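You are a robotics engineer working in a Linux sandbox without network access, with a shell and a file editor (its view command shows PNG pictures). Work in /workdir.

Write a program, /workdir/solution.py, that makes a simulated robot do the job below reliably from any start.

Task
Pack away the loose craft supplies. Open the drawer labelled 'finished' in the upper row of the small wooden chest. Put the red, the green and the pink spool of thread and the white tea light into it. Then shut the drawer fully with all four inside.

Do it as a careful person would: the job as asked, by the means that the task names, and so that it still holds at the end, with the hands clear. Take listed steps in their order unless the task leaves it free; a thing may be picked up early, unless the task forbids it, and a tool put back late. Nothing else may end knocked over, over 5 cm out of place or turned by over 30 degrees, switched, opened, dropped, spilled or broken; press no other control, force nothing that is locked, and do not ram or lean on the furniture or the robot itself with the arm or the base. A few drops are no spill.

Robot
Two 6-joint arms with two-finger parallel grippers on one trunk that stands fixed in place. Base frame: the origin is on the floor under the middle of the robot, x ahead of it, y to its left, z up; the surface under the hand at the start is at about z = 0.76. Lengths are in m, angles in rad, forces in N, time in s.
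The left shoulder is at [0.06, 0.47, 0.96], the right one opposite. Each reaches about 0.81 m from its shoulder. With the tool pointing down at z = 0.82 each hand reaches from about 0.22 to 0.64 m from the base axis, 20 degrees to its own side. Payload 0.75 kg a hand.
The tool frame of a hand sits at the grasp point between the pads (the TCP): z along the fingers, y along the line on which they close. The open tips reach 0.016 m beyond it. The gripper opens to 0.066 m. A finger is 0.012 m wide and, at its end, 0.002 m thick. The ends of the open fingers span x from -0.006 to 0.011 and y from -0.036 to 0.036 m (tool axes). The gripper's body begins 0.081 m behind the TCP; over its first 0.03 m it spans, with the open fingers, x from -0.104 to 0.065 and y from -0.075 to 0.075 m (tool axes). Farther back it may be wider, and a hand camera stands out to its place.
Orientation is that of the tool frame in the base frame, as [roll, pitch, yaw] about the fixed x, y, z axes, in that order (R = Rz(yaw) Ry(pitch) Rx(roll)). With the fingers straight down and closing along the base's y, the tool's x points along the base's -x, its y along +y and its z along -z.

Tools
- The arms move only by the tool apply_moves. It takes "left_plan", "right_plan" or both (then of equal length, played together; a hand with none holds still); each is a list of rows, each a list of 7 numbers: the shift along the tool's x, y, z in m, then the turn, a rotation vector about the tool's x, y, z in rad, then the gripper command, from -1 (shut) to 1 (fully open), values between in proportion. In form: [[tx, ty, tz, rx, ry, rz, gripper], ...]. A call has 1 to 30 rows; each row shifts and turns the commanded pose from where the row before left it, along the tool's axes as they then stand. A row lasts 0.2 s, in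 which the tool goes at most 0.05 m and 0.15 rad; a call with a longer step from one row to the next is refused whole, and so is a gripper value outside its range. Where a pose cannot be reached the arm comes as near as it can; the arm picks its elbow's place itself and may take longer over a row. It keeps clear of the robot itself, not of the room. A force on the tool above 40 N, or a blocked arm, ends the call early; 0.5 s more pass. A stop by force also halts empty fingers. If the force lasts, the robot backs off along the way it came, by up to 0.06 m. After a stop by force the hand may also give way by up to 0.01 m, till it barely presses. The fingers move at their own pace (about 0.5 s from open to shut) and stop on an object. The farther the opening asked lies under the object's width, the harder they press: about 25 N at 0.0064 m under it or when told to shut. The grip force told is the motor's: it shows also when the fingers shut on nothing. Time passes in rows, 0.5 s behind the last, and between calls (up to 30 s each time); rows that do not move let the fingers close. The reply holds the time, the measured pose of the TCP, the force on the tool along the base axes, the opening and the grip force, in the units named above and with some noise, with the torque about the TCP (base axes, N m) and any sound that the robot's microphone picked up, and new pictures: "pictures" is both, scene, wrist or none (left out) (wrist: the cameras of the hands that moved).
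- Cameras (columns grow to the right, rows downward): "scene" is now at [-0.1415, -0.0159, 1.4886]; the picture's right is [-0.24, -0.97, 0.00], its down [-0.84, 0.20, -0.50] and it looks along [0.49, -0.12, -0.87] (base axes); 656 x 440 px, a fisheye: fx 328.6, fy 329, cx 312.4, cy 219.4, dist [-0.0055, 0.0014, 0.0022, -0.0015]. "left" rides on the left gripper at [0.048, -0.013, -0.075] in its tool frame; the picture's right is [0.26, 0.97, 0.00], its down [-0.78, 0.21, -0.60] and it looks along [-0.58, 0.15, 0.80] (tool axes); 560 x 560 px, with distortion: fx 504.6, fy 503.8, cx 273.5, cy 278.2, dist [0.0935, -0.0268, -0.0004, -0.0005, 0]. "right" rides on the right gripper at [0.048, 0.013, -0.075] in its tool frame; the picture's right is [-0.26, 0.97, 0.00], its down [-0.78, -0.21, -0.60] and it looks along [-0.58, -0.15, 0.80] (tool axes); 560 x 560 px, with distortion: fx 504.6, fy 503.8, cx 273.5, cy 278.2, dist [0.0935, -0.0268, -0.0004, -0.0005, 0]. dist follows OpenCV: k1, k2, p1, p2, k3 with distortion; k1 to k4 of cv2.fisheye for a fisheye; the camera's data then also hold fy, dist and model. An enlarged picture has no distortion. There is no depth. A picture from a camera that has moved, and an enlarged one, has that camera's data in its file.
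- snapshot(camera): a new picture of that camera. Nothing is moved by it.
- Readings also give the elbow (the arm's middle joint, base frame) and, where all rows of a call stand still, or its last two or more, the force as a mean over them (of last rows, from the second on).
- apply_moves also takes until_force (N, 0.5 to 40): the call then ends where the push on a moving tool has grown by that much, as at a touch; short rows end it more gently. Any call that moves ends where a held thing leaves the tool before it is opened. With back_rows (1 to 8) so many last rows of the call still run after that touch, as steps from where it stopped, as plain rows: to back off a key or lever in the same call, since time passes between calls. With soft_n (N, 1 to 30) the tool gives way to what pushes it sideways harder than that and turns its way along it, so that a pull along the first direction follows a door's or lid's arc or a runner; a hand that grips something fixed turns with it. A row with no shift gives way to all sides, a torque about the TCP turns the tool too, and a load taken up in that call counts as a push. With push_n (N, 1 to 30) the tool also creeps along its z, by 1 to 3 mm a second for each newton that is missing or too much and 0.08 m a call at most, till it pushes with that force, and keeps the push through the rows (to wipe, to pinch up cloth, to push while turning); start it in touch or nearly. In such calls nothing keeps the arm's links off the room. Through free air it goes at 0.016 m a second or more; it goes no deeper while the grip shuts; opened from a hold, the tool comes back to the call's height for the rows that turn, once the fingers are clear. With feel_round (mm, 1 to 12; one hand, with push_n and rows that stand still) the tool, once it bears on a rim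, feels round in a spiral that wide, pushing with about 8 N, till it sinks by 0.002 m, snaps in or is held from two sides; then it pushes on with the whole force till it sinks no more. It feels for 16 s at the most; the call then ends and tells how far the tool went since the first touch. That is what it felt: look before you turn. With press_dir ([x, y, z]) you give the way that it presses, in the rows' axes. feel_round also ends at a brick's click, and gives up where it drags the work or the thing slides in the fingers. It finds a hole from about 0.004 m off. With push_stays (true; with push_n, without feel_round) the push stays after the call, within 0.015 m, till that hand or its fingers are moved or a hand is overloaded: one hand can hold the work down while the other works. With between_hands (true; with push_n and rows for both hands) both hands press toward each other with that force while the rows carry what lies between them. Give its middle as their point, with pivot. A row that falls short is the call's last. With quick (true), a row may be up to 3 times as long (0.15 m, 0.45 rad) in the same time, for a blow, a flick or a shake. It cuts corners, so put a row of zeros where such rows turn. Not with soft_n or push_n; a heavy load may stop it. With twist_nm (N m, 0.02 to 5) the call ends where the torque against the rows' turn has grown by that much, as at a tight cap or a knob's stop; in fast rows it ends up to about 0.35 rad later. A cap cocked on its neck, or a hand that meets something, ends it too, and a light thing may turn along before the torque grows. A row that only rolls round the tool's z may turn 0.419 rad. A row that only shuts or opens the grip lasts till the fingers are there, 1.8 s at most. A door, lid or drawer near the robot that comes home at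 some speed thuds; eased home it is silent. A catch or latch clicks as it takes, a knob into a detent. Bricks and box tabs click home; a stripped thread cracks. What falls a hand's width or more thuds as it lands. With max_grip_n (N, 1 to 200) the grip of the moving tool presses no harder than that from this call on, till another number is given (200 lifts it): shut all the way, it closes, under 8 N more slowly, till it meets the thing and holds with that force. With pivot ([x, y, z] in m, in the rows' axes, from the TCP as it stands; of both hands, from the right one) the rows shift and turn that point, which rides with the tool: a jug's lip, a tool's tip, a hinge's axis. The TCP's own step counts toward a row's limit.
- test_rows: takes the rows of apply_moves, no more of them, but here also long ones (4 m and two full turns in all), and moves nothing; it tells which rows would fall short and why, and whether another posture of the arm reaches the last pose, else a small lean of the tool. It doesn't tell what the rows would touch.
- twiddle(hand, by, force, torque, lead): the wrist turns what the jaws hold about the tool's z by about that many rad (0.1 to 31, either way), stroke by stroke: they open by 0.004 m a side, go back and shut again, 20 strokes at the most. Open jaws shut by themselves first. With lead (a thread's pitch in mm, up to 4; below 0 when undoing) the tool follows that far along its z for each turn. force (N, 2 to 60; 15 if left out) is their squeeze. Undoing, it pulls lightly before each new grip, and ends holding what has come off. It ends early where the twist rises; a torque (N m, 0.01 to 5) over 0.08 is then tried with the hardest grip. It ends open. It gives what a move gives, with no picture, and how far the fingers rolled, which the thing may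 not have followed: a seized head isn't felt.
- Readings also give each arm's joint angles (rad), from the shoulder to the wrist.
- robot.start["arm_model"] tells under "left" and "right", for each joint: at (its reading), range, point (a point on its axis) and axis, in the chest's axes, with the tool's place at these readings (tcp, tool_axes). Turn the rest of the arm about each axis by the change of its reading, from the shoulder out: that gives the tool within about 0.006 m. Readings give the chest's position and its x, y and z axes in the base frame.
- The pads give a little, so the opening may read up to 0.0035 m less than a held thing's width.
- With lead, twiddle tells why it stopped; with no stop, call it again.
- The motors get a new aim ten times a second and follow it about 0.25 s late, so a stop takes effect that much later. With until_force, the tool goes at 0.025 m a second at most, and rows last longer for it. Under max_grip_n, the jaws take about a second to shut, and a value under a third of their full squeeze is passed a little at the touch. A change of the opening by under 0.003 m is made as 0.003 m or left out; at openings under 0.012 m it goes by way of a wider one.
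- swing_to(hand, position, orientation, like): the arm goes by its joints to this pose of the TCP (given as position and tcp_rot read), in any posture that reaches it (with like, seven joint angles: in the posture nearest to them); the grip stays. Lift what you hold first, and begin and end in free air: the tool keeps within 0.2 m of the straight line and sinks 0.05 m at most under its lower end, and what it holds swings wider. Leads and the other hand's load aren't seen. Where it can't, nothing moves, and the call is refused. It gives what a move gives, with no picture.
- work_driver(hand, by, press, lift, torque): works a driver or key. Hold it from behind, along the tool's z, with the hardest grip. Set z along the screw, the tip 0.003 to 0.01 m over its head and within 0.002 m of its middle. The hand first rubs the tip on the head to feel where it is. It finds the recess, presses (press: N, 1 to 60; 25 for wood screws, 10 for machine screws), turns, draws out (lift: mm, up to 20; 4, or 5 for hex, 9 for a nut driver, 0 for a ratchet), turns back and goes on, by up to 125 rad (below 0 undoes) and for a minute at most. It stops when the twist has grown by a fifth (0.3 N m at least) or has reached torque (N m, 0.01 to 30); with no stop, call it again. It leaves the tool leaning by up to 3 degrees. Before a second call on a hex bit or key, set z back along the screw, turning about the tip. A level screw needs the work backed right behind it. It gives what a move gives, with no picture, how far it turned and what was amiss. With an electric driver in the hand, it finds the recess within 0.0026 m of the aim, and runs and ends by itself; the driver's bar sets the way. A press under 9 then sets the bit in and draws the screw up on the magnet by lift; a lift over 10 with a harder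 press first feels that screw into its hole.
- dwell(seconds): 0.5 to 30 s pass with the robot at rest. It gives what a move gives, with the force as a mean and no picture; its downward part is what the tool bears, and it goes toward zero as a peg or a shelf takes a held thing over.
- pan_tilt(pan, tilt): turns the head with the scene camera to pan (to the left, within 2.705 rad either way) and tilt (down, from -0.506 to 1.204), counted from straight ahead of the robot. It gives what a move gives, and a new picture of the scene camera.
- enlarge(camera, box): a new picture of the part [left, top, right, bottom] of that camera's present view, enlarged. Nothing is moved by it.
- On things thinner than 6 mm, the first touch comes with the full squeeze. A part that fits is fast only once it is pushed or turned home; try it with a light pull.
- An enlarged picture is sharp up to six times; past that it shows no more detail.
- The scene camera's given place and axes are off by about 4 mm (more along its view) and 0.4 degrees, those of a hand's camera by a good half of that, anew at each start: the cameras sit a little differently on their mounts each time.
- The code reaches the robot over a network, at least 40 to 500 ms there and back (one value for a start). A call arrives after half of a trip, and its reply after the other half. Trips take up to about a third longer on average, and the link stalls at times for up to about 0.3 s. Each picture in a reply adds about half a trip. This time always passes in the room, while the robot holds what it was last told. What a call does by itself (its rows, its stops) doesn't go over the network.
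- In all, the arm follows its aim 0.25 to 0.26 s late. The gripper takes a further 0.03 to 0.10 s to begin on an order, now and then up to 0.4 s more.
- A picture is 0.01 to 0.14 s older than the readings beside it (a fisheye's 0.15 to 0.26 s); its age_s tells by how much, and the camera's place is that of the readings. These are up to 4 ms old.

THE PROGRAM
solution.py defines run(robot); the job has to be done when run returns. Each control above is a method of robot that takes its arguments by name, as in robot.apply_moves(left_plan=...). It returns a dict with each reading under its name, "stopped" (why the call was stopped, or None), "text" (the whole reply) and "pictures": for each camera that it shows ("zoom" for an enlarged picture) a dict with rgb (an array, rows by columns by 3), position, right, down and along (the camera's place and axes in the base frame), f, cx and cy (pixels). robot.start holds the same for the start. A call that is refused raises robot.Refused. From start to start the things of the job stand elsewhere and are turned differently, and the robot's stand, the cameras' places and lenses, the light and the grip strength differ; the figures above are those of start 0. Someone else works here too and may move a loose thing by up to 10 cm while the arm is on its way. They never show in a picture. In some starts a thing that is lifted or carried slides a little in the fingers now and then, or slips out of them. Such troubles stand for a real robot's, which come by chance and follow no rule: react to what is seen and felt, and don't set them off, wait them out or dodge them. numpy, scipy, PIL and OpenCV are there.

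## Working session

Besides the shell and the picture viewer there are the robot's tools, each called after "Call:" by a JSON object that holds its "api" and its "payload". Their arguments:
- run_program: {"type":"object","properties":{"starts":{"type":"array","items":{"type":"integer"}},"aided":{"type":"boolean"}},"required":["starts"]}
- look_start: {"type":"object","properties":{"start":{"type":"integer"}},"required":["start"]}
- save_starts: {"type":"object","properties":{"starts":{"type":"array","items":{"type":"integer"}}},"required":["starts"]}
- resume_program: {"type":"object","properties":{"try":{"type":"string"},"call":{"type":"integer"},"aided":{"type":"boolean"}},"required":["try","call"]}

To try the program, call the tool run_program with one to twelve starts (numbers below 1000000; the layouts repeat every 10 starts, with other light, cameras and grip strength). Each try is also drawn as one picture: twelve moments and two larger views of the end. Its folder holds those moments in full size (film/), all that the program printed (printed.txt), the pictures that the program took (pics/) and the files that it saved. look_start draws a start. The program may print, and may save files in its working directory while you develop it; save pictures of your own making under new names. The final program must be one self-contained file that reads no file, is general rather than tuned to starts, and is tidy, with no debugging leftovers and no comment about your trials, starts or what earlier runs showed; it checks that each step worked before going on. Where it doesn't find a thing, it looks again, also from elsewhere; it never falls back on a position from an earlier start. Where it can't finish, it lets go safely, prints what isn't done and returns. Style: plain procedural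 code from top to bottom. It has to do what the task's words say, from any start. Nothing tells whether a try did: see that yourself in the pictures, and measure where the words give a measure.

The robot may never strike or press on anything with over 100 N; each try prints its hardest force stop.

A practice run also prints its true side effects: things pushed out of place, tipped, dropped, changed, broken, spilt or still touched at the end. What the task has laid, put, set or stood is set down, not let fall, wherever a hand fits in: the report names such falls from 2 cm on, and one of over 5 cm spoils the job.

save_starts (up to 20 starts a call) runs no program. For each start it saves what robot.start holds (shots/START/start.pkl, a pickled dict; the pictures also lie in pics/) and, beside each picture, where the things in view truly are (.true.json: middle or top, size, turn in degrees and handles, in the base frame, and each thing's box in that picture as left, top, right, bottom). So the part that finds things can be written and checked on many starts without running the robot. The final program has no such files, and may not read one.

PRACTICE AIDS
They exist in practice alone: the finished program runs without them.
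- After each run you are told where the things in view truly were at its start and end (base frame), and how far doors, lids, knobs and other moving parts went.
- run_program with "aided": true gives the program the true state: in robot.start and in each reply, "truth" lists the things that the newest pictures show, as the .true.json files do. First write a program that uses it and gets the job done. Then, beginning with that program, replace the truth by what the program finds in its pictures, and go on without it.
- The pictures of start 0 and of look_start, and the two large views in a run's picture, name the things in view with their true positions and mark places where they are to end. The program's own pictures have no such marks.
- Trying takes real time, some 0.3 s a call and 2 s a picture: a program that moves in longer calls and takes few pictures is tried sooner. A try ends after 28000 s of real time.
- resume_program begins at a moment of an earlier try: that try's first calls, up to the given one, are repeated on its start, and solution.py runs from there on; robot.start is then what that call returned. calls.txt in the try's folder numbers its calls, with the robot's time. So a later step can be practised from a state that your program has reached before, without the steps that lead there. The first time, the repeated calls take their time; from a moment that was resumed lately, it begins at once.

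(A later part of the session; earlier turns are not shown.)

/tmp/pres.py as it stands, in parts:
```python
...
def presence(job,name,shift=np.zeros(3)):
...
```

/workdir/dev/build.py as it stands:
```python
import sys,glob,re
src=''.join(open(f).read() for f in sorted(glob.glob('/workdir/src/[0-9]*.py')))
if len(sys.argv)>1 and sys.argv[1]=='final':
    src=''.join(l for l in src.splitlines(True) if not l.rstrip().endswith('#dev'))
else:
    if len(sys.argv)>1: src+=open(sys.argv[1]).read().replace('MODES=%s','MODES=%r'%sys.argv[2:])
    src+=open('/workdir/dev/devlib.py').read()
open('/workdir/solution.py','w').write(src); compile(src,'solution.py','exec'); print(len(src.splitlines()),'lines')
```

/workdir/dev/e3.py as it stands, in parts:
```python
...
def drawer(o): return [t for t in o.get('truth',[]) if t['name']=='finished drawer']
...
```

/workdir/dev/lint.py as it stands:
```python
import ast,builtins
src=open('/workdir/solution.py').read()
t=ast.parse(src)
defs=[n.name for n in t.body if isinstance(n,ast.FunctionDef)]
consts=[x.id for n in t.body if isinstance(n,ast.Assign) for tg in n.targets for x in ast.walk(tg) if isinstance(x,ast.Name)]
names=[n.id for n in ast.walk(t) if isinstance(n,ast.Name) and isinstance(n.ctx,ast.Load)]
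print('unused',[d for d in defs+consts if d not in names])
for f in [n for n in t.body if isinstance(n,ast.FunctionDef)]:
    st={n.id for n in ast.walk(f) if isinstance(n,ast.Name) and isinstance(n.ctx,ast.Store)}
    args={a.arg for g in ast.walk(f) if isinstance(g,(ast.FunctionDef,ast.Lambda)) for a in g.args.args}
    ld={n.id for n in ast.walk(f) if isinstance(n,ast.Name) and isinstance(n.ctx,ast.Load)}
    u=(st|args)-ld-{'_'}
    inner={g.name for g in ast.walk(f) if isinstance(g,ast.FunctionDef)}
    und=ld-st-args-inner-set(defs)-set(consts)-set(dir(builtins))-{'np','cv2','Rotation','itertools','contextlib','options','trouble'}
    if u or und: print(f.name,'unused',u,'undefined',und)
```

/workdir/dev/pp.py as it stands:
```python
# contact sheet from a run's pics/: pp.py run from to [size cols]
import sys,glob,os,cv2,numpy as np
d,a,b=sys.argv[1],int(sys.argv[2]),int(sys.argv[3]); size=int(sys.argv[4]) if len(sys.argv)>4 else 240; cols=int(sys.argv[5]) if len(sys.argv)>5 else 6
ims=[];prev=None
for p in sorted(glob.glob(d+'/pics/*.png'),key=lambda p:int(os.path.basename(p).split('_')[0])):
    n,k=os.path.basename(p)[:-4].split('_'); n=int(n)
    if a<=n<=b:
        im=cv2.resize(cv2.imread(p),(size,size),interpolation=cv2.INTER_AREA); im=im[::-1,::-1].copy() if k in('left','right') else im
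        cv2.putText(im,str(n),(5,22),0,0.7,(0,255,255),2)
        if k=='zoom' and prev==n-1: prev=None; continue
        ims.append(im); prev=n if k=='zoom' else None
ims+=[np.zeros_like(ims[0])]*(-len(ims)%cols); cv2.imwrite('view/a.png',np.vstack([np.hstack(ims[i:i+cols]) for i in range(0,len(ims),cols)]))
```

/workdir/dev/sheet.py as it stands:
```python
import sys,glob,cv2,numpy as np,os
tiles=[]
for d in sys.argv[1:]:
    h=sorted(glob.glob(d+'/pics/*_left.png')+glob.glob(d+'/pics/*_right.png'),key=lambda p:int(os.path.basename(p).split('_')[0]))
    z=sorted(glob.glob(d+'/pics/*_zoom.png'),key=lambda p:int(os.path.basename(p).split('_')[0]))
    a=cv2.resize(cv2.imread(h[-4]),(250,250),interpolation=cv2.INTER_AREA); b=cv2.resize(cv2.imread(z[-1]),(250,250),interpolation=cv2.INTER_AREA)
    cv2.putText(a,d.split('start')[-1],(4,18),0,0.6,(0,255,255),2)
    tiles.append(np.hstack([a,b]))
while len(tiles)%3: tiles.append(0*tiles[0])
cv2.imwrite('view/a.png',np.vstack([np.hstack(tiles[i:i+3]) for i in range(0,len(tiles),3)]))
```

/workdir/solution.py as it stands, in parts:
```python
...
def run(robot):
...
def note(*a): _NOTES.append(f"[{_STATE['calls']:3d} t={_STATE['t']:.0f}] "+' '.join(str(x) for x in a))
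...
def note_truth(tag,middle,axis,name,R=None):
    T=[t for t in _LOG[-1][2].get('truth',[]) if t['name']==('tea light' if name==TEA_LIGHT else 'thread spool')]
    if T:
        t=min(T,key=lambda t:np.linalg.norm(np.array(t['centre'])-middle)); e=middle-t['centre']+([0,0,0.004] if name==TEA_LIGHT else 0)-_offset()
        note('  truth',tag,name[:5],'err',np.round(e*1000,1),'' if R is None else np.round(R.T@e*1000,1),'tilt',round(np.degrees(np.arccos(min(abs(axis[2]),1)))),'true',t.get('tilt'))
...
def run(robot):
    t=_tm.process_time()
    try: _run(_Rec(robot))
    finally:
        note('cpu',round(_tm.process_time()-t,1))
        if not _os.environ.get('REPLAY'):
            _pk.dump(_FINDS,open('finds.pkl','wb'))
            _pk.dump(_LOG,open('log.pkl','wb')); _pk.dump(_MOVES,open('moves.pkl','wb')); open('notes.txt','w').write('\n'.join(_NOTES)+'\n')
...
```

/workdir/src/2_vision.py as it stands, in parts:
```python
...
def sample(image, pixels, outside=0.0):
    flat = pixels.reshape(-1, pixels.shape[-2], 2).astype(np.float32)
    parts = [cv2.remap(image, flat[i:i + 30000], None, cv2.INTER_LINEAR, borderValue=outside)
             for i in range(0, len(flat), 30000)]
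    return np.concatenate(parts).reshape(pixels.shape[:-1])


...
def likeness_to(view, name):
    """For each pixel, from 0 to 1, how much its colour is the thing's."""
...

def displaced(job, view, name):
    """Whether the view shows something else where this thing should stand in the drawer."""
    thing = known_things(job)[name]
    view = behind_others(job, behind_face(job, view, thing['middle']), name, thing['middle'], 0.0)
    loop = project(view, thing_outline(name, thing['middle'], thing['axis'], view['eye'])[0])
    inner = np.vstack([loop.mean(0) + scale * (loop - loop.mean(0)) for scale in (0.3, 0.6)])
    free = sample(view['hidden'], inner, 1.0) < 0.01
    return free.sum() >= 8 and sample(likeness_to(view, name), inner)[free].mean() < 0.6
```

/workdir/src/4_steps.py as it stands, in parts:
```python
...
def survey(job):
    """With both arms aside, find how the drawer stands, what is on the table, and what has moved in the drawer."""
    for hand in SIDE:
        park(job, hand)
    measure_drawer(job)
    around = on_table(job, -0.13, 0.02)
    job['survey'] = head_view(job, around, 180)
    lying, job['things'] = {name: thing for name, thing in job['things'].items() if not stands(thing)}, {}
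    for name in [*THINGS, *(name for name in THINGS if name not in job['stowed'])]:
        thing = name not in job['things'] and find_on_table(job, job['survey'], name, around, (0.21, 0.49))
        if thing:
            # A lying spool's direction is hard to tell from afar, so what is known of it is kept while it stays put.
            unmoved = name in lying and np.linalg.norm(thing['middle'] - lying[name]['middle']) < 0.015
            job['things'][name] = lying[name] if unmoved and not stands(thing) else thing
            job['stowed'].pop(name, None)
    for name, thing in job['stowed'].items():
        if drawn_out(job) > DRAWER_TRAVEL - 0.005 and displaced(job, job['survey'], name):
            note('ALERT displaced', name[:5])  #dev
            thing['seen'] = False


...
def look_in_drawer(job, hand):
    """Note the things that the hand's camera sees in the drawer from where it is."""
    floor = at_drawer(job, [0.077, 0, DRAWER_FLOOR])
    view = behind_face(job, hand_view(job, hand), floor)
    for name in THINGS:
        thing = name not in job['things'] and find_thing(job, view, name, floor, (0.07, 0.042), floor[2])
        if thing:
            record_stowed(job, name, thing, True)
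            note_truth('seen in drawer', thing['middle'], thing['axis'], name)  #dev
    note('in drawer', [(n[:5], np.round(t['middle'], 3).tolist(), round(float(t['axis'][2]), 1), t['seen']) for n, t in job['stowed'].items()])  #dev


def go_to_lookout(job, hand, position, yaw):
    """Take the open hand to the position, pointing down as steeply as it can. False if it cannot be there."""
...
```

View /workdir/view/a.png

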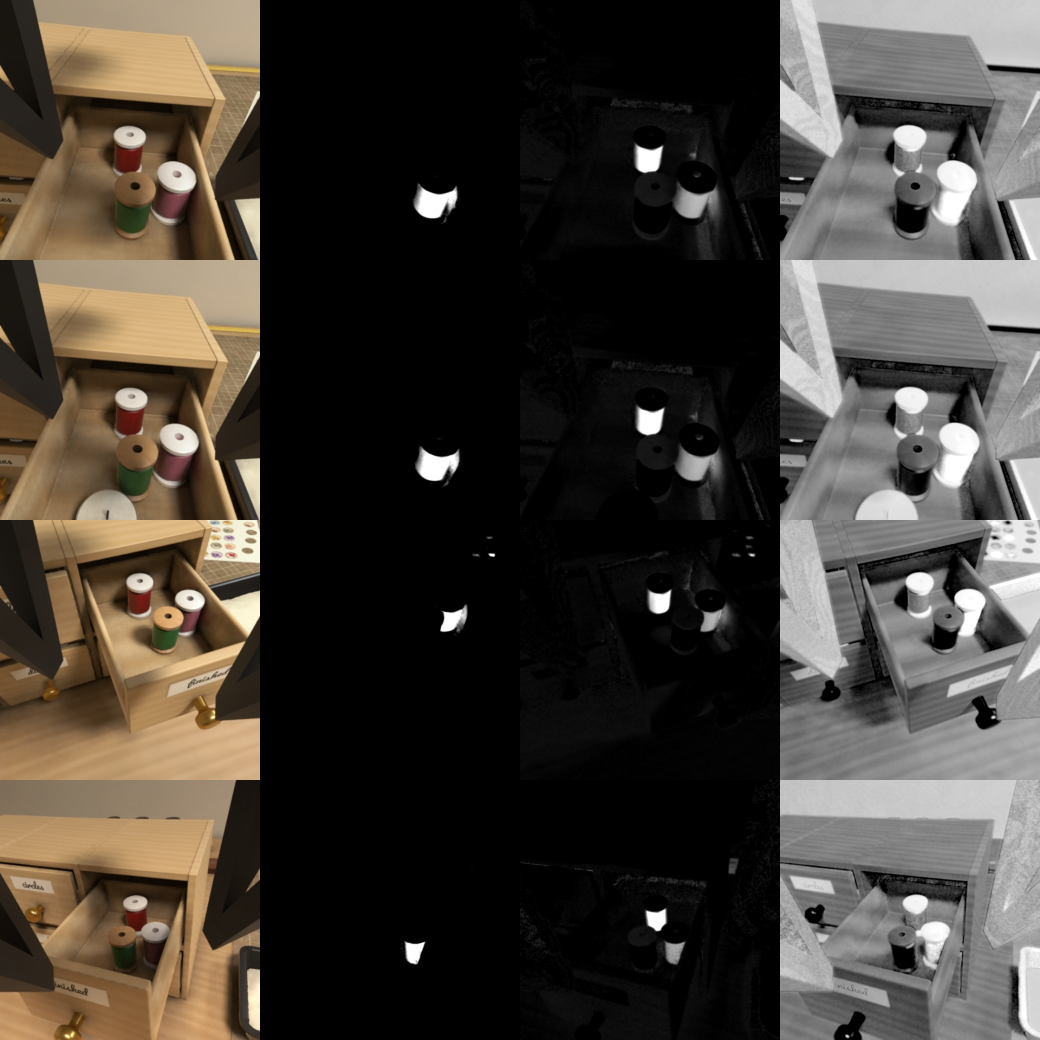

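```bash
cd /workdir && python3 - <<'E'
def sub(p,pairs):
    s=open(p).read()
    for a,b in pairs:
        assert s.count(a)==1,(p,a,s.count(a))
        s=s.replace(a,b)
    open(p,'w').write(s)
sub('src/2_vision.py',[
('''def displaced(job, view, name):
    """Whether the view shows something else where this thing should stand in the drawer."""
''','''def presence(job, view, name):
    """From 0 to 1, how much of the thing's colour shows where it should stand in the drawer; nan if that is hidden."""
'''),
("    return free.sum() >= 8 and sample(likeness_to(view, name), inner)[free].mean() < 0.6\n",
 "    return sample(likeness_to(view, name), inner)[free].mean() if free.sum() >= 8 else np.nan\n"),
])
sub('src/4_steps.py',[
("displaced(job, job['survey'], name):","presence(job, job['survey'], name) < 0.6:"),
("""            note_truth('seen in drawer', thing['middle'], thing['axis'], name)  #dev
""","""            note_truth('seen in drawer', thing['middle'], thing['axis'], name)  #dev
        elif name in job['stowed'] and presence(job, view, name) > 0.85:
            note('confirmed by colour', name[:5], job['stowed'][name]['seen'])  #dev
            job['stowed'][name]['seen'] = True
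"""),
])
E
cat > /tmp/pres3.py <<'E'
import os,sys,pickle,copy
os.environ['REPLAY']='1'
d=sys.argv[1]
new={}; exec(open('/workdir/dev/load.py').read(),new)
exec(compile(open(d+'/solution.py').read(),'prog','exec'))
Replay,Done=new['Replay'],new['Done']
R=Replay(d); _hv=hand_view; _ld=look_in_drawer; last={}; out=[]
def hand_view(job,hand):
    last['v']=_hv(job,hand); return last['v']
def look_in_drawer(job,hand):
    before=copy.deepcopy(job['stowed']); _ld(job,hand); j=dict(job,stowed=before)
    for n in before:
        if not before[n]['seen']: out.append(f"{R.i}{n[0]}:{new['presence'](j,last['v'],n):.2f}{'+' if job['stowed'][n]['seen'] else '-'}")
try: run(R)
except Done as e: print(e)
print(d[-12:],' '.join(out))
E
ls -d runs/027_start51[25] runs/022_start50[0-3] | xargs -P 2 -n 1 python3 /tmp/pres3.py 2>&1 | grep -v -e Done -e afterwards
```

```text
022_start500 73r:0.91+ 109g:0.85+ 150p:0.89+ 187w:0.82+
022_start501 102r:1.00+ 158g:0.63+ 216p:0.81- 225p:0.98+ 292w:0.83+
022_start502 88g:1.00+ 128p:0.52+ 186w:0.64+ 289r:0.28- 298r:0.88+
022_start503 133r:1.00+ 171g:0.64+ 209p:0.83- 218p:0.98+ 319w:0.60+
027_start512 72r:0.99+ 113g:0.50+ 157g:1.00+ 157p:0.01+ 207w:0.65+
027_start515 75r:1.00+ 126g:0.00+ 172r:1.00+ 172g:1.00+ 202p:nan- 211p:1.00- 214p:1.00- 217p:nan- 240p:0.81- 255p:0.96- 258p:1.00- 261p:nan- 294p:nan- 294w:0.83+ 303p:0.98- 306p:0.99- 309p:0.55- 323p:0.81-
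```

```bash
cd /workdir && python3 dev/build.py final && python3 dev/lint.py && grep -n -e 'note(' -e note_ -e '#dev' -e _STATE -e 'open(' -e truth solution.py; awk 'length>124 {print FNR": "length}' solution.py; cp -r src keep/src_v7; cp solution.py keep/solution_v7_final.py; md5sum solution.py
```

```text
1537 lines
unused ['run']
a96931aa8fbb0396bb20034ce6c6902a  solution.py
```

Call:
{"api": "run_program", "payload": {"starts": [20130,31241,42352,53463,64574,75685,86796,97807,108918,119029,230142,341258]}}

```text
start 20130: the program ran to its end; ended at 514 s after 279 calls; force stops 0; side effects: none; picture: runs/028_start20130/film.png
truly, at the start (base frame, m): finished drawer middle [0.612, 0.006, 0.891], slid to 0.0005 (shut 0.0, open 0.12); thread spool middle [0.309, -0.06, 0.781], turned -96.0 degrees; thread spool middle [0.354, -0.112, 0.781], turned -109.0 degrees; thread spool middle [0.374, 0.179, 0.781], turned 6.0 degrees; tea light middle [0.457, 0.264, 0.772], turned -61.0 degrees; rings drawer middle [0.61, 0.262, 0.891], slid to 0.0014 (shut 0.0, open 0.12); circles drawer middle [0.611, 0.134, 0.891], slid to 0.001 (shut 0.0, open 0.12)
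truly, at the end (base frame, m): finished drawer middle [0.609, 0.008, 0.891], slid to -0.0 (shut 0.0, open 0.12); rings drawer middle [0.61, 0.264, 0.891], slid to 0.0014 (shut 0.0, open 0.12)
truly, parts that move: finished drawer slides from 0 (shut) to 120 (open) mm: 0.5 at the start, -0 to 120 on the way, -0 at the end; rings drawer slides from 0 (shut) to 120 (open) mm: 1.4 at the start, 1.4 to 1.4 on the way, 1.4 at the end; circles drawer slides from 0 (shut) to 120 (open) mm: 1 at the start, 1 to 1 on the way, 1 at the end; domes drawer slides from 0 (shut) to 120 (open) mm: 0 at the start, 0 to 0 on the way, 0 at the end; caps drawer slides from 0 (shut) to 120 (open) mm: 0.2 at the start, 0.1 to 0.2 on the way, 0.1 at the end; magnets drawer slides from 0 (shut) to 120 (open) mm: 0.1 at the start, 0.1 to 0.2 on the way, 0.2 at the end
Done: the three spools and the tea light were put into the drawer, and it is shut.

start 31241: the program ran to its end; ended at 614 s after 308 calls; force stops 0; side effects: none; picture: runs/028_start31241/film.png
truly, at the start (base frame, m): finished drawer middle [0.612, 0.056, 0.891], slid to 0.0005 (shut 0.0, open 0.12); thread spool middle [0.472, -0.141, 0.781], turned 49.0 degrees; thread spool middle [0.453, -0.089, 0.781], turned -154.0 degrees; thread spool middle [0.507, 0.234, 0.781], turned 72.0 degrees; tea light middle [0.407, 0.075, 0.772], turned 35.0 degrees; rings drawer middle [0.61, 0.312, 0.891], slid to 0.0014 (shut 0.0, open 0.12)
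truly, at the end (base frame, m): finished drawer middle [0.612, 0.056, 0.891], slid to -0.0 (shut 0.0, open 0.12); rings drawer middle [0.61, 0.312, 0.891], slid to 0.0015 (shut 0.0, open 0.12)
truly, parts that move: finished drawer slides from 0 (shut) to 120 (open) mm: 0.5 at the start, -0 to 120 on the way, -0 at the end; rings drawer slides from 0 (shut) to 120 (open) mm: 1.4 at the start, 1.4 to 1.5 on the way, 1.5 at the end; circles drawer slides from 0 (shut) to 120 (open) mm: 1 at the start, 1 to 1 on the way, 1 at the end; domes drawer slides from 0 (shut) to 120 (open) mm: 0 at the start, 0 to 0 on the way, 0 at the end; caps drawer slides from 0 (shut) to 120 (open) mm: 0.2 at the start, 0.2 to 0.2 on the way, 0.2 at the end; magnets drawer slides from 0 (shut) to 120 (open) mm: 0.1 at the start, 0.1 to 0.1 on the way, 0.1 at the end
Done: the three spools and the tea light were put into the drawer, and it is shut.

start 42352: the program ran to its end; ended at 395 s after 235 calls; force stops 0; side effects: none; picture: runs/028_start42352/film.png
truly, at the start (base frame, m): finished drawer middle [0.612, 0.056, 0.891], slid to 0.0005 (shut 0.0, open 0.12); thread spool middle [0.41, -0.063, 0.781], turned 70.0 degrees; thread spool middle [0.4, -0.123, 0.781], turned 76.0 degrees; thread spool middle [0.429, 0.23, 0.781], turned -131.0 degrees; tea light middle [0.389, 0.084, 0.772], turned -12.0 degrees; rings drawer middle [0.61, 0.312, 0.891], slid to 0.0014 (shut 0.0, open 0.12)
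truly, at the end (base frame, m): finished drawer middle [0.611, 0.057, 0.891], slid to -0.0 (shut 0.0, open 0.12); rings drawer middle [0.61, 0.313, 0.891], slid to 0.0014 (shut 0.0, open 0.12)
truly, parts that move: finished drawer slides from 0 (shut) to 120 (open) mm: 0.5 at the start, -0 to 120 on the way, -0 at the end; rings drawer slides from 0 (shut) to 120 (open) mm: 1.4 at the start, 1.4 to 1.4 on the way, 1.4 at the end; circles drawer slides from 0 (shut) to 120 (open) mm: 1 at the start, 1 to 1 on the way, 1 at the end; domes drawer slides from 0 (shut) to 120 (open) mm: 0 at the start, 0 to 0 on the way, 0 at the end; caps drawer slides from 0 (shut) to 120 (open) mm: 0.2 at the start, 0.2 to 0.2 on the way, 0.2 at the end; magnets drawer slides from 0 (shut) to 120 (open) mm: 0.1 at the start, 0.1 to 0.1 on the way, 0.1 at the end
Done: the three spools and the tea light were put into the drawer, and it is shut.

start 53463: the program ran to its end; ended at 530 s after 320 calls; force stops 0; side effects: none; picture: runs/028_start53463/film.png
truly, at the start (base frame, m): finished drawer middle [0.612, 0.056, 0.891], slid to 0.0005 (shut 0.0, open 0.12); thread spool middle [0.479, -0.083, 0.781], turned -2.0 degrees; thread spool middle [0.464, -0.006, 0.781], turned 64.0 degrees; thread spool middle [0.288, 0.278, 0.781], turned -18.0 degrees; tea light middle [0.355, 0.135, 0.772], turned -138.0 degrees
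truly, at the end (base frame, m): finished drawer middle [0.611, 0.057, 0.891], slid to -0.0 (shut 0.0, open 0.12); thread spool middle [0.606, 0.06, 0.893], turned 5.0 degrees; tea light middle [0.63, 0.028, 0.884], turned -165.0 degrees; rings drawer middle [0.61, 0.313, 0.891], slid to 0.0014 (shut 0.0, open 0.12)
truly, parts that move: finished drawer slides from 0 (shut) to 120 (open) mm: 0.5 at the start, -0 to 120 on the way, -0 at the end; rings drawer slides from 0 (shut) to 120 (open) mm: 1.4 at the start, 1.4 to 1.4 on the way, 1.4 at the end; circles drawer slides from 0 (shut) to 120 (open) mm: 1 at the start, 1 to 1 on the way, 1 at the end; domes drawer slides from 0 (shut) to 120 (open) mm: 0 at the start, 0 to 0 on the way, 0 at the end; caps drawer slides from 0 (shut) to 120 (open) mm: 0.2 at the start, 0.2 to 0.2 on the way, 0.2 at the end; magnets drawer slides from 0 (shut) to 120 (open) mm: 0.1 at the start, 0.1 to 0.2 on the way, 0.2 at the end
Done: the three spools and the tea light were put into the drawer, and it is shut.

start 64574: the program ran to its end; ended at 340 s after 218 calls; force stops 0; side effects: none; picture: runs/028_start64574/film.png
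truly, at the start (base frame, m): finished drawer middle [0.612, 0.056, 0.891], slid to 0.0005 (shut 0.0, open 0.12); thread spool middle [0.415, 0.012, 0.781], turned 109.0 degrees; thread spool middle [0.337, -0.133, 0.781], turned -171.0 degrees; thread spool middle [0.391, 0.265, 0.781], turned -79.0 degrees; tea light middle [0.337, 0.243, 0.772], turned 170.0 degrees
truly, at the end (base frame, m): finished drawer middle [0.612, 0.056, 0.891], slid to -0.0 (shut 0.0, open 0.12); rings drawer middle [0.61, 0.312, 0.891], slid to 0.0014 (shut 0.0, open 0.12)
truly, parts that move: finished drawer slides from 0 (shut) to 120 (open) mm: 0.5 at the start, -0 to 119.7 on the way, -0 at the end; rings drawer slides from 0 (shut) to 120 (open) mm: 1.4 at the start, 1.4 to 1.4 on the way, 1.4 at the end; circles drawer slides from 0 (shut) to 120 (open) mm: 1 at the start, 1 to 1 on the way, 1 at the end; domes drawer slides from 0 (shut) to 120 (open) mm: 0 at the start, 0 to 0 on the way, 0 at the end; caps drawer slides from 0 (shut) to 120 (open) mm: 0.2 at the start, 0.2 to 0.2 on the way, 0.2 at the end; magnets drawer slides from 0 (shut) to 120 (open) mm: 0.1 at the start, 0.1 to 0.1 on the way, 0.1 at the end
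Done: the three spools and the tea light were put into the drawer, and it is shut.

start 75685: the program ran to its end; ended at 343 s after 209 calls; force stops 0; side effects: none; picture: runs/028_start75685/film.png
truly, at the start (base frame, m): finished drawer middle [0.612, 0.056, 0.891], slid to 0.0005 (shut 0.0, open 0.12); thread spool middle [0.4, -0.056, 0.781], turned -47.0 degrees; thread spool middle [0.322, -0.132, 0.781], turned 141.0 degrees; thread spool middle [0.302, 0.185, 0.781], turned -115.0 degrees; tea light middle [0.379, 0.174, 0.772], turned -87.0 degrees
truly, at the end (base frame, m): finished drawer middle [0.612, 0.056, 0.891], slid to -0.0 (shut 0.0, open 0.12); rings drawer middle [0.61, 0.312, 0.891], slid to 0.0014 (shut 0.0, open 0.12)
truly, parts that move: finished drawer slides from 0 (shut) to 120 (open) mm: 0.5 at the start, -0 to 120 on the way, -0 at the end; rings drawer slides from 0 (shut) to 120 (open) mm: 1.4 at the start, 1.4 to 1.4 on the way, 1.4 at the end; circles drawer slides from 0 (shut) to 120 (open) mm: 1 at the start, 1 to 1 on the way, 1 at the end; domes drawer slides from 0 (shut) to 120 (open) mm: 0 at the start, 0 to 0 on the way, 0 at the end; caps drawer slides from 0 (shut) to 120 (open) mm: 0.2 at the start, 0.2 to 0.2 on the way, 0.2 at the end; magnets drawer slides from 0 (shut) to 120 (open) mm: 0.1 at the start, 0.1 to 0.1 on the way, 0.1 at the end
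Done: the three spools and the tea light were put into the drawer, and it is shut.

start 86796: the program ran to its end; ended at 444 s after 225 calls; force stops 0; side effects: none; picture: runs/028_start86796/film.png
truly, at the start (base frame, m): finished drawer middle [0.612, 0.106, 0.891], slid to 0.0005 (shut 0.0, open 0.12); thread spool middle [0.387, -0.121, 0.781], turned -133.0 degrees; thread spool middle [0.358, 0.094, 0.781], turned 15.0 degrees; thread spool middle [0.449, 0.416, 0.781], turned 76.0 degrees; tea light middle [0.496, 0.262, 0.772], turned -65.0 degrees; rings drawer middle [0.61, 0.362, 0.891], slid to 0.0014 (shut 0.0, open 0.12); circles drawer middle [0.611, 0.234, 0.891], slid to 0.001 (shut 0.0, open 0.12)
truly, at the end (base frame, m): finished drawer middle [0.612, 0.106, 0.891], slid to -0.0 (shut 0.0, open 0.12); thread spool middle [0.647, 0.112, 0.893], turned 66.0 degrees; thread spool middle [0.635, 0.078, 0.893], turned 34.0 degrees; rings drawer middle [0.61, 0.362, 0.891], slid to 0.0014 (shut 0.0, open 0.12); circles drawer middle [0.611, 0.234, 0.891], slid to 0.001 (shut 0.0, open 0.12); caps drawer middle [0.611, 0.362, 0.795], slid to 0.0002 (shut 0.0, open 0.12)
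truly, parts that move: finished drawer slides from 0 (shut) to 120 (open) mm: 0.5 at the start, -0 to 120 on the way, -0 at the end; rings drawer slides from 0 (shut) to 120 (open) mm: 1.4 at the start, 1.4 to 1.4 on the way, 1.4 at the end; circles drawer slides from 0 (shut) to 120 (open) mm: 1 at the start, 1 to 1 on the way, 1 at the end; domes drawer slides from 0 (shut) to 120 (open) mm: 0 at the start, 0 to 0 on the way, 0 at the end; caps drawer slides from 0 (shut) to 120 (open) mm: 0.2 at the start, 0.2 to 0.2 on the way, 0.2 at the end; magnets drawer slides from 0 (shut) to 120 (open) mm: 0.1 at the start, 0.1 to 0.1 on the way, 0.1 at the end
Done: the three spools and the tea light were put into the drawer, and it is shut.

start 97807: the program ran to its end; ended at 380 s after 236 calls; force stops 0; side effects: none; picture: runs/028_start97807/film.png
truly, at the start (base frame, m): finished drawer middle [0.612, 0.056, 0.891], slid to 0.0005 (shut 0.0, open 0.12); thread spool middle [0.368, -0.184, 0.781], turned -145.0 degrees; thread spool middle [0.366, -0.005, 0.781], turned 149.0 degrees; thread spool middle [0.415, 0.344, 0.781], turned -60.0 degrees; tea light middle [0.457, 0.1, 0.772], turned -164.0 degrees; circles drawer middle [0.611, 0.184, 0.891], slid to 0.001 (shut 0.0, open 0.12)
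truly, at the end (base frame, m): finished drawer middle [0.612, 0.056, 0.891], slid to -0.0 (shut 0.0, open 0.12); rings drawer middle [0.61, 0.312, 0.891], slid to 0.0014 (shut 0.0, open 0.12)
truly, parts that move: finished drawer slides from 0 (shut) to 120 (open) mm: 0.5 at the start, -0 to 120 on the way, -0 at the end; circles drawer slides from 0 (shut) to 120 (open) mm: 1 at the start, 1 to 1 on the way, 1 at the end; rings drawer slides from 0 (shut) to 120 (open) mm: 1.4 at the start, 1.4 to 1.4 on the way, 1.4 at the end; domes drawer slides from 0 (shut) to 120 (open) mm: 0 at the start, 0 to 0 on the way, 0 at the end; caps drawer slides from 0 (shut) to 120 (open) mm: 0.2 at the start, 0.2 to 0.2 on the way, 0.2 at the end; magnets drawer slides from 0 (shut) to 120 (open) mm: 0.1 at the start, 0.1 to 0.1 on the way, 0.1 at the end
Done: the three spools and the tea light were put into the drawer, and it is shut.

start 108918: the program ran to its end; ended at 465 s after 266 calls; force stops 0; side effects: none; picture: runs/028_start108918/film.png
truly, at the start (base frame, m): finished drawer middle [0.612, 0.056, 0.891], slid to 0.0005 (shut 0.0, open 0.12); thread spool middle [0.479, -0.176, 0.781], turned 81.0 degrees; thread spool middle [0.3, -0.235, 0.781], turned -117.0 degrees; thread spool middle [0.364, 0.372, 0.781], turned -110.0 degrees; tea light middle [0.425, 0.195, 0.772], turned -78.0 degrees
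truly, at the end (base frame, m): finished drawer middle [0.612, 0.056, 0.891], slid to -0.0 (shut 0.0, open 0.12); thread spool middle [0.647, 0.065, 0.893], turned -25.0 degrees; rings drawer middle [0.61, 0.312, 0.891], slid to 0.0014 (shut 0.0, open 0.12)
truly, parts that move: finished drawer slides from 0 (shut) to 120 (open) mm: 0.5 at the start, -0 to 120 on the way, -0 at the end; rings drawer slides from 0 (shut) to 120 (open) mm: 1.4 at the start, 1.4 to 1.4 on the way, 1.4 at the end; circles drawer slides from 0 (shut) to 120 (open) mm: 1 at the start, 1 to 1 on the way, 1 at the end; domes drawer slides from 0 (shut) to 120 (open) mm: 0 at the start, 0 to 0 on the way, 0 at the end; magnets drawer slides from 0 (shut) to 120 (open) mm: 0.1 at the start, 0.1 to 0.1 on the way, 0.1 at the end; caps drawer slides from 0 (shut) to 120 (open) mm: 0.2 at the start, 0.2 to 0.2 on the way, 0.2 at the end
Done: the three spools and the tea light were put into the drawer, and it is shut.

start 119029: the program ran to its end; ended at 527 s after 277 calls; force stops 0; side effects: none; picture: runs/028_start119029/film.png
truly, at the start (base frame, m): finished drawer middle [0.612, 0.006, 0.891], slid to 0.0005 (shut 0.0, open 0.12); thread spool middle [0.315, -0.08, 0.781], turned -91.0 degrees; thread spool middle [0.366, -0.266, 0.781], turned 40.0 degrees; thread spool middle [0.322, 0.24, 0.781], turned 158.0 degrees; tea light middle [0.356, 0.005, 0.772], turned 70.0 degrees
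truly, at the end (base frame, m): finished drawer middle [0.612, 0.006, 0.891], slid to -0.0 (shut 0.0, open 0.12); rings drawer middle [0.61, 0.262, 0.891], slid to 0.0014 (shut 0.0, open 0.12)
truly, parts that move: finished drawer slides from 0 (shut) to 120 (open) mm: 0.5 at the start, -0 to 120 on the way, -0 at the end; rings drawer slides from 0 (shut) to 120 (open) mm: 1.4 at the start, 1.4 to 1.4 on the way, 1.4 at the end; circles drawer slides from 0 (shut) to 120 (open) mm: 1 at the start, 1 to 1 on the way, 1 at the end; domes drawer slides from 0 (shut) to 120 (open) mm: 0 at the start, 0 to 0 on the way, 0 at the end; caps drawer slides from 0 (shut) to 120 (open) mm: 0.2 at the start, 0.2 to 0.2 on the way, 0.2 at the end; magnets drawer slides from 0 (shut) to 120 (open) mm: 0.1 at the start, 0.1 to 0.1 on the way, 0.1 at the end
Done: the three spools and the tea light were put into the drawer, and it is shut.

start 230142: the program ran to its end; ended at 366 s after 233 calls; force stops 0; side effects: none; picture: runs/028_start230142/film.png
truly, at the start (base frame, m): finished drawer middle [0.612, 0.056, 0.891], slid to 0.0005 (shut 0.0, open 0.12); thread spool middle [0.41, -0.063, 0.781], turned 70.0 degrees; thread spool middle [0.4, -0.123, 0.781], turned 76.0 degrees; thread spool middle [0.429, 0.23, 0.781], turned -131.0 degrees; tea light middle [0.389, 0.084, 0.772], turned -12.0 degrees
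truly, at the end (base frame, m): finished drawer middle [0.612, 0.056, 0.891], slid to -0.0 (shut 0.0, open 0.12); thread spool middle [0.65, 0.065, 0.893], turned 126.0 degrees; rings drawer middle [0.61, 0.312, 0.891], slid to 0.0014 (shut 0.0, open 0.12)
truly, parts that move: finished drawer slides from 0 (shut) to 120 (open) mm: 0.5 at the start, -0 to 119.5 on the way, -0 at the end; rings drawer slides from 0 (shut) to 120 (open) mm: 1.4 at the start, 1.4 to 1.4 on the way, 1.4 at the end; circles drawer slides from 0 (shut) to 120 (open) mm: 1 at the start, 1 to 1 on the way, 1 at the end; domes drawer slides from 0 (shut) to 120 (open) mm: 0 at the start, 0 to 0 on the way, 0 at the end; caps drawer slides from 0 (shut) to 120 (open) mm: 0.2 at the start, 0.2 to 0.2 on the way, 0.2 at the end; magnets drawer slides from 0 (shut) to 120 (open) mm: 0.1 at the start, 0.1 to 0.1 on the way, 0.1 at the end
Done: the three spools and the tea light were put into the drawer, and it is shut.

start 341258: the program ran to its end; ended at 528 s after 273 calls; force stops 0; side effects: none; picture: runs/028_start341258/film.png
truly, at the start (base frame, m): finished drawer middle [0.612, 0.056, 0.891], slid to 0.0005 (shut 0.0, open 0.12); thread spool middle [0.479, -0.176, 0.781], turned 81.0 degrees; thread spool middle [0.3, -0.235, 0.781], turned -117.0 degrees; thread spool middle [0.364, 0.372, 0.781], turned -110.0 degrees; tea light middle [0.425, 0.195, 0.772], turned -78.0 degrees
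truly, at the end (base frame, m): finished drawer middle [0.611, 0.057, 0.891], slid to -0.0 (shut 0.0, open 0.12); rings drawer middle [0.61, 0.313, 0.891], slid to 0.0014 (shut 0.0, open 0.12)
truly, parts that move: finished drawer slides from 0 (shut) to 120 (open) mm: 0.5 at the start, -0 to 120 on the way, -0 at the end; rings drawer slides from 0 (shut) to 120 (open) mm: 1.4 at the start, 1.4 to 1.4 on the way, 1.4 at the end; circles drawer slides from 0 (shut) to 120 (open) mm: 1 at the start, 1 to 1 on the way, 1 at the end; domes drawer slides from 0 (shut) to 120 (open) mm: 0 at the start, 0 to 0 on the way, 0 at the end; magnets drawer slides from 0 (shut) to 120 (open) mm: 0.1 at the start, 0.1 to 0.1 on the way, 0.1 at the end; caps drawer slides from 0 (shut) to 120 (open) mm: 0.2 at the start, 0.2 to 0.2 on the way, 0.2 at the end
Done: the three spools and the tea light were put into the drawer, and it is shut.
```

```bash
cd /workdir && python3 dev/sheet.py $(ls -d runs/028_start* | sort -t t -k3 -n); cat runs/028_start*/printed.txt | sort | uniq -c
```

```text
     12 Done: the three spools and the tea light were put into the drawer, and it is shut.
```

View /workdir/view/a.png

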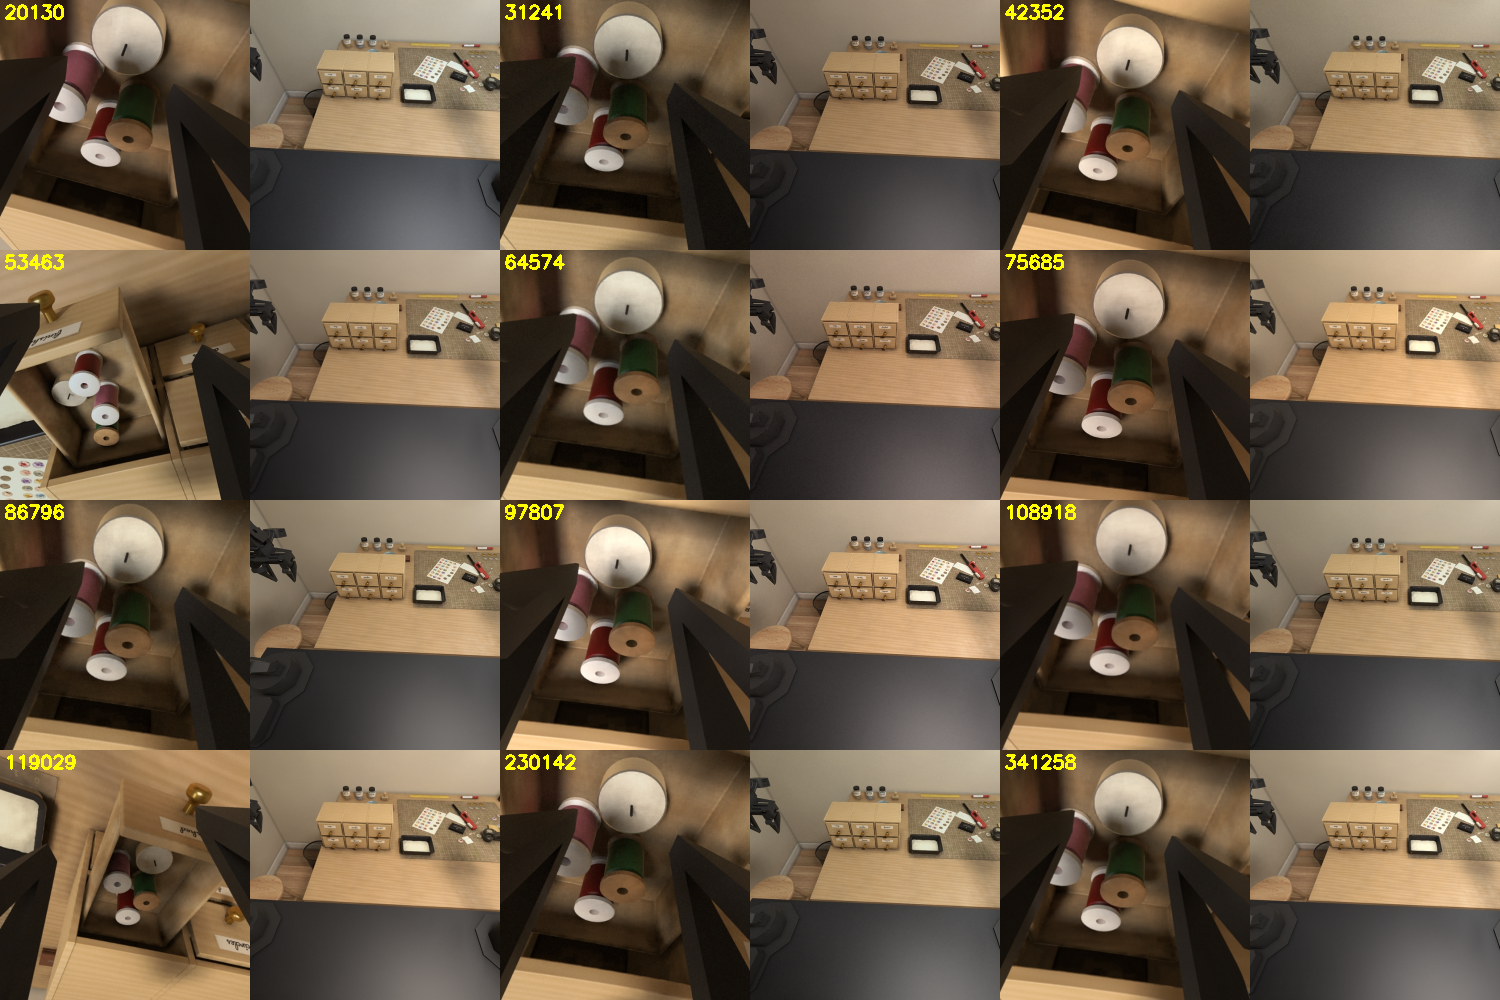

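```bash
cd /workdir && python3 dev/pp.py runs/028_start53463 23 175 150 10 && cp view/a.png view/b.png && python3 dev/pp.py runs/028_start20130 40 260 150 10 && python3 -c "
import cv2,numpy as np
a=cv2.imread('view/b.png'); b=cv2.imread('view/a.png'); cv2.imwrite('view/a.png',np.vstack([a,np.full((8,a.shape[1],3),255,np.uint8),b]))"; ls runs/028_start119029/pics | grep png | sed 's/.png//' | tail -32 | tr '\n' ' '
```

```text
188_zoom 191_left 197_left 199_left 201_left 204_left 210_left 217_left 226_left 232_zoom 233_zoom 236_left 239_left 245_left 247_left 249_left 252_left 261_left 267_left 275_left 280_zoom 281_zoom 285_left 290_left 293_left 296_left 301_right 305_left 310_left 317_left 319_zoom 320_zoom 
```

View /workdir/view/a.png

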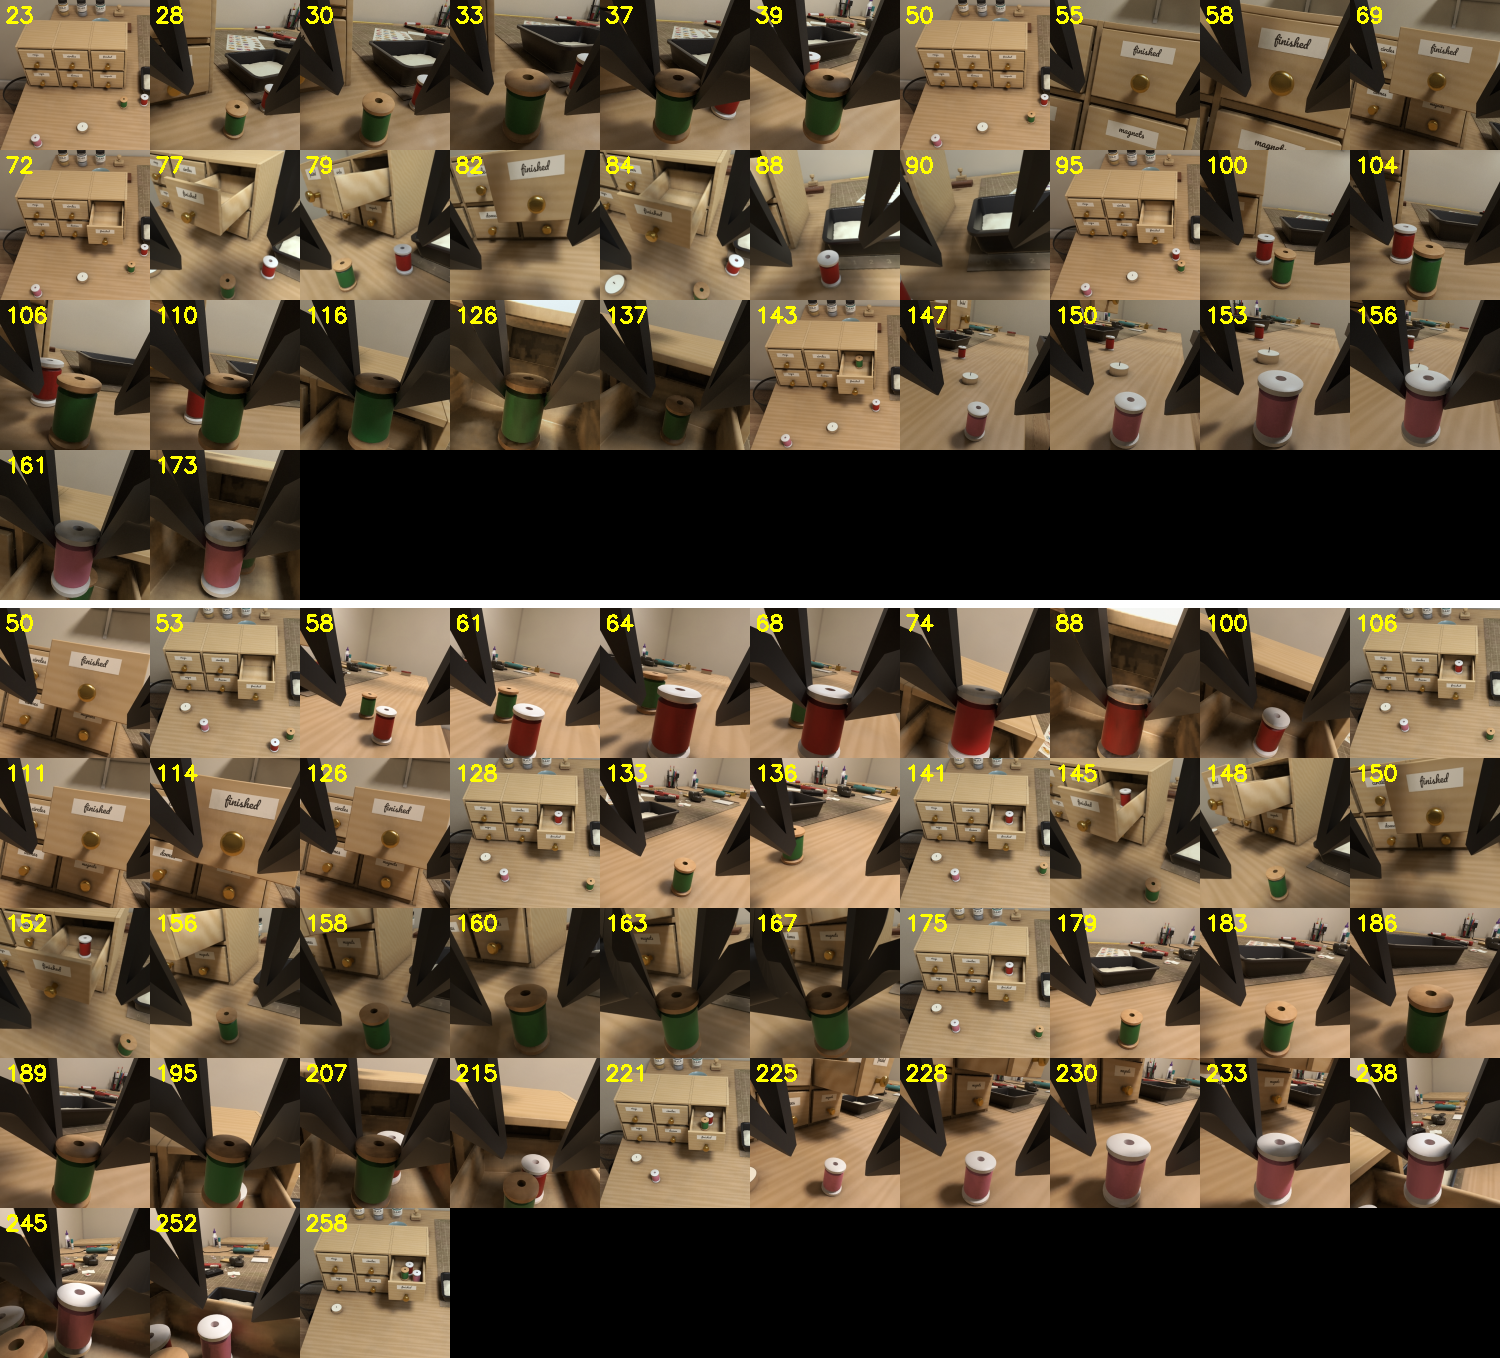

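```bash
cd /workdir && md5sum solution.py runs/028_start*/solution.py | cut -c1-32 | uniq -c; grep -n -i -E 'open\(|pickle|truth|debug|trial|earlier|start [0-9]|^class |import ' solution.py; tail -22 solution.py
```

```text
     13 a96931aa8fbb0396bb20034ce6c6902a
7:import contextlib
8:import itertools
10:import cv2
11:import numpy as np
12:from scipy.spatial.transform import Rotation
    shut_drawer(job, job['placer'])


def run(robot):
    job, troubles = prepare(robot), (RuntimeError, ValueError, robot.Refused)
    for _ in range(3):
        try:
            do_job(job)
            if len(job['stowed']) == len(THINGS):
                print('Done: the three spools and the tea light were put into the drawer, and it is shut.')
                for name in THINGS:
                    if not seen_in_drawer(job, name):
                        print(f'The {name} could not be made out in the drawer afterwards.')
                return
        except troubles as trouble:
            print(f'Trouble: {trouble}.')
            for hand in SIDE:
                with contextlib.suppress(*troubles):
                    let_go(job, hand)
    print('Not finished. Not in the drawer:', ', '.join(name for name in THINGS if name not in job['stowed']) or 'nothing')
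    if job['drawer'] is not None and drawn_out(job) >= DRAWER_SHUT:
        print('The drawer is not shut.')
```

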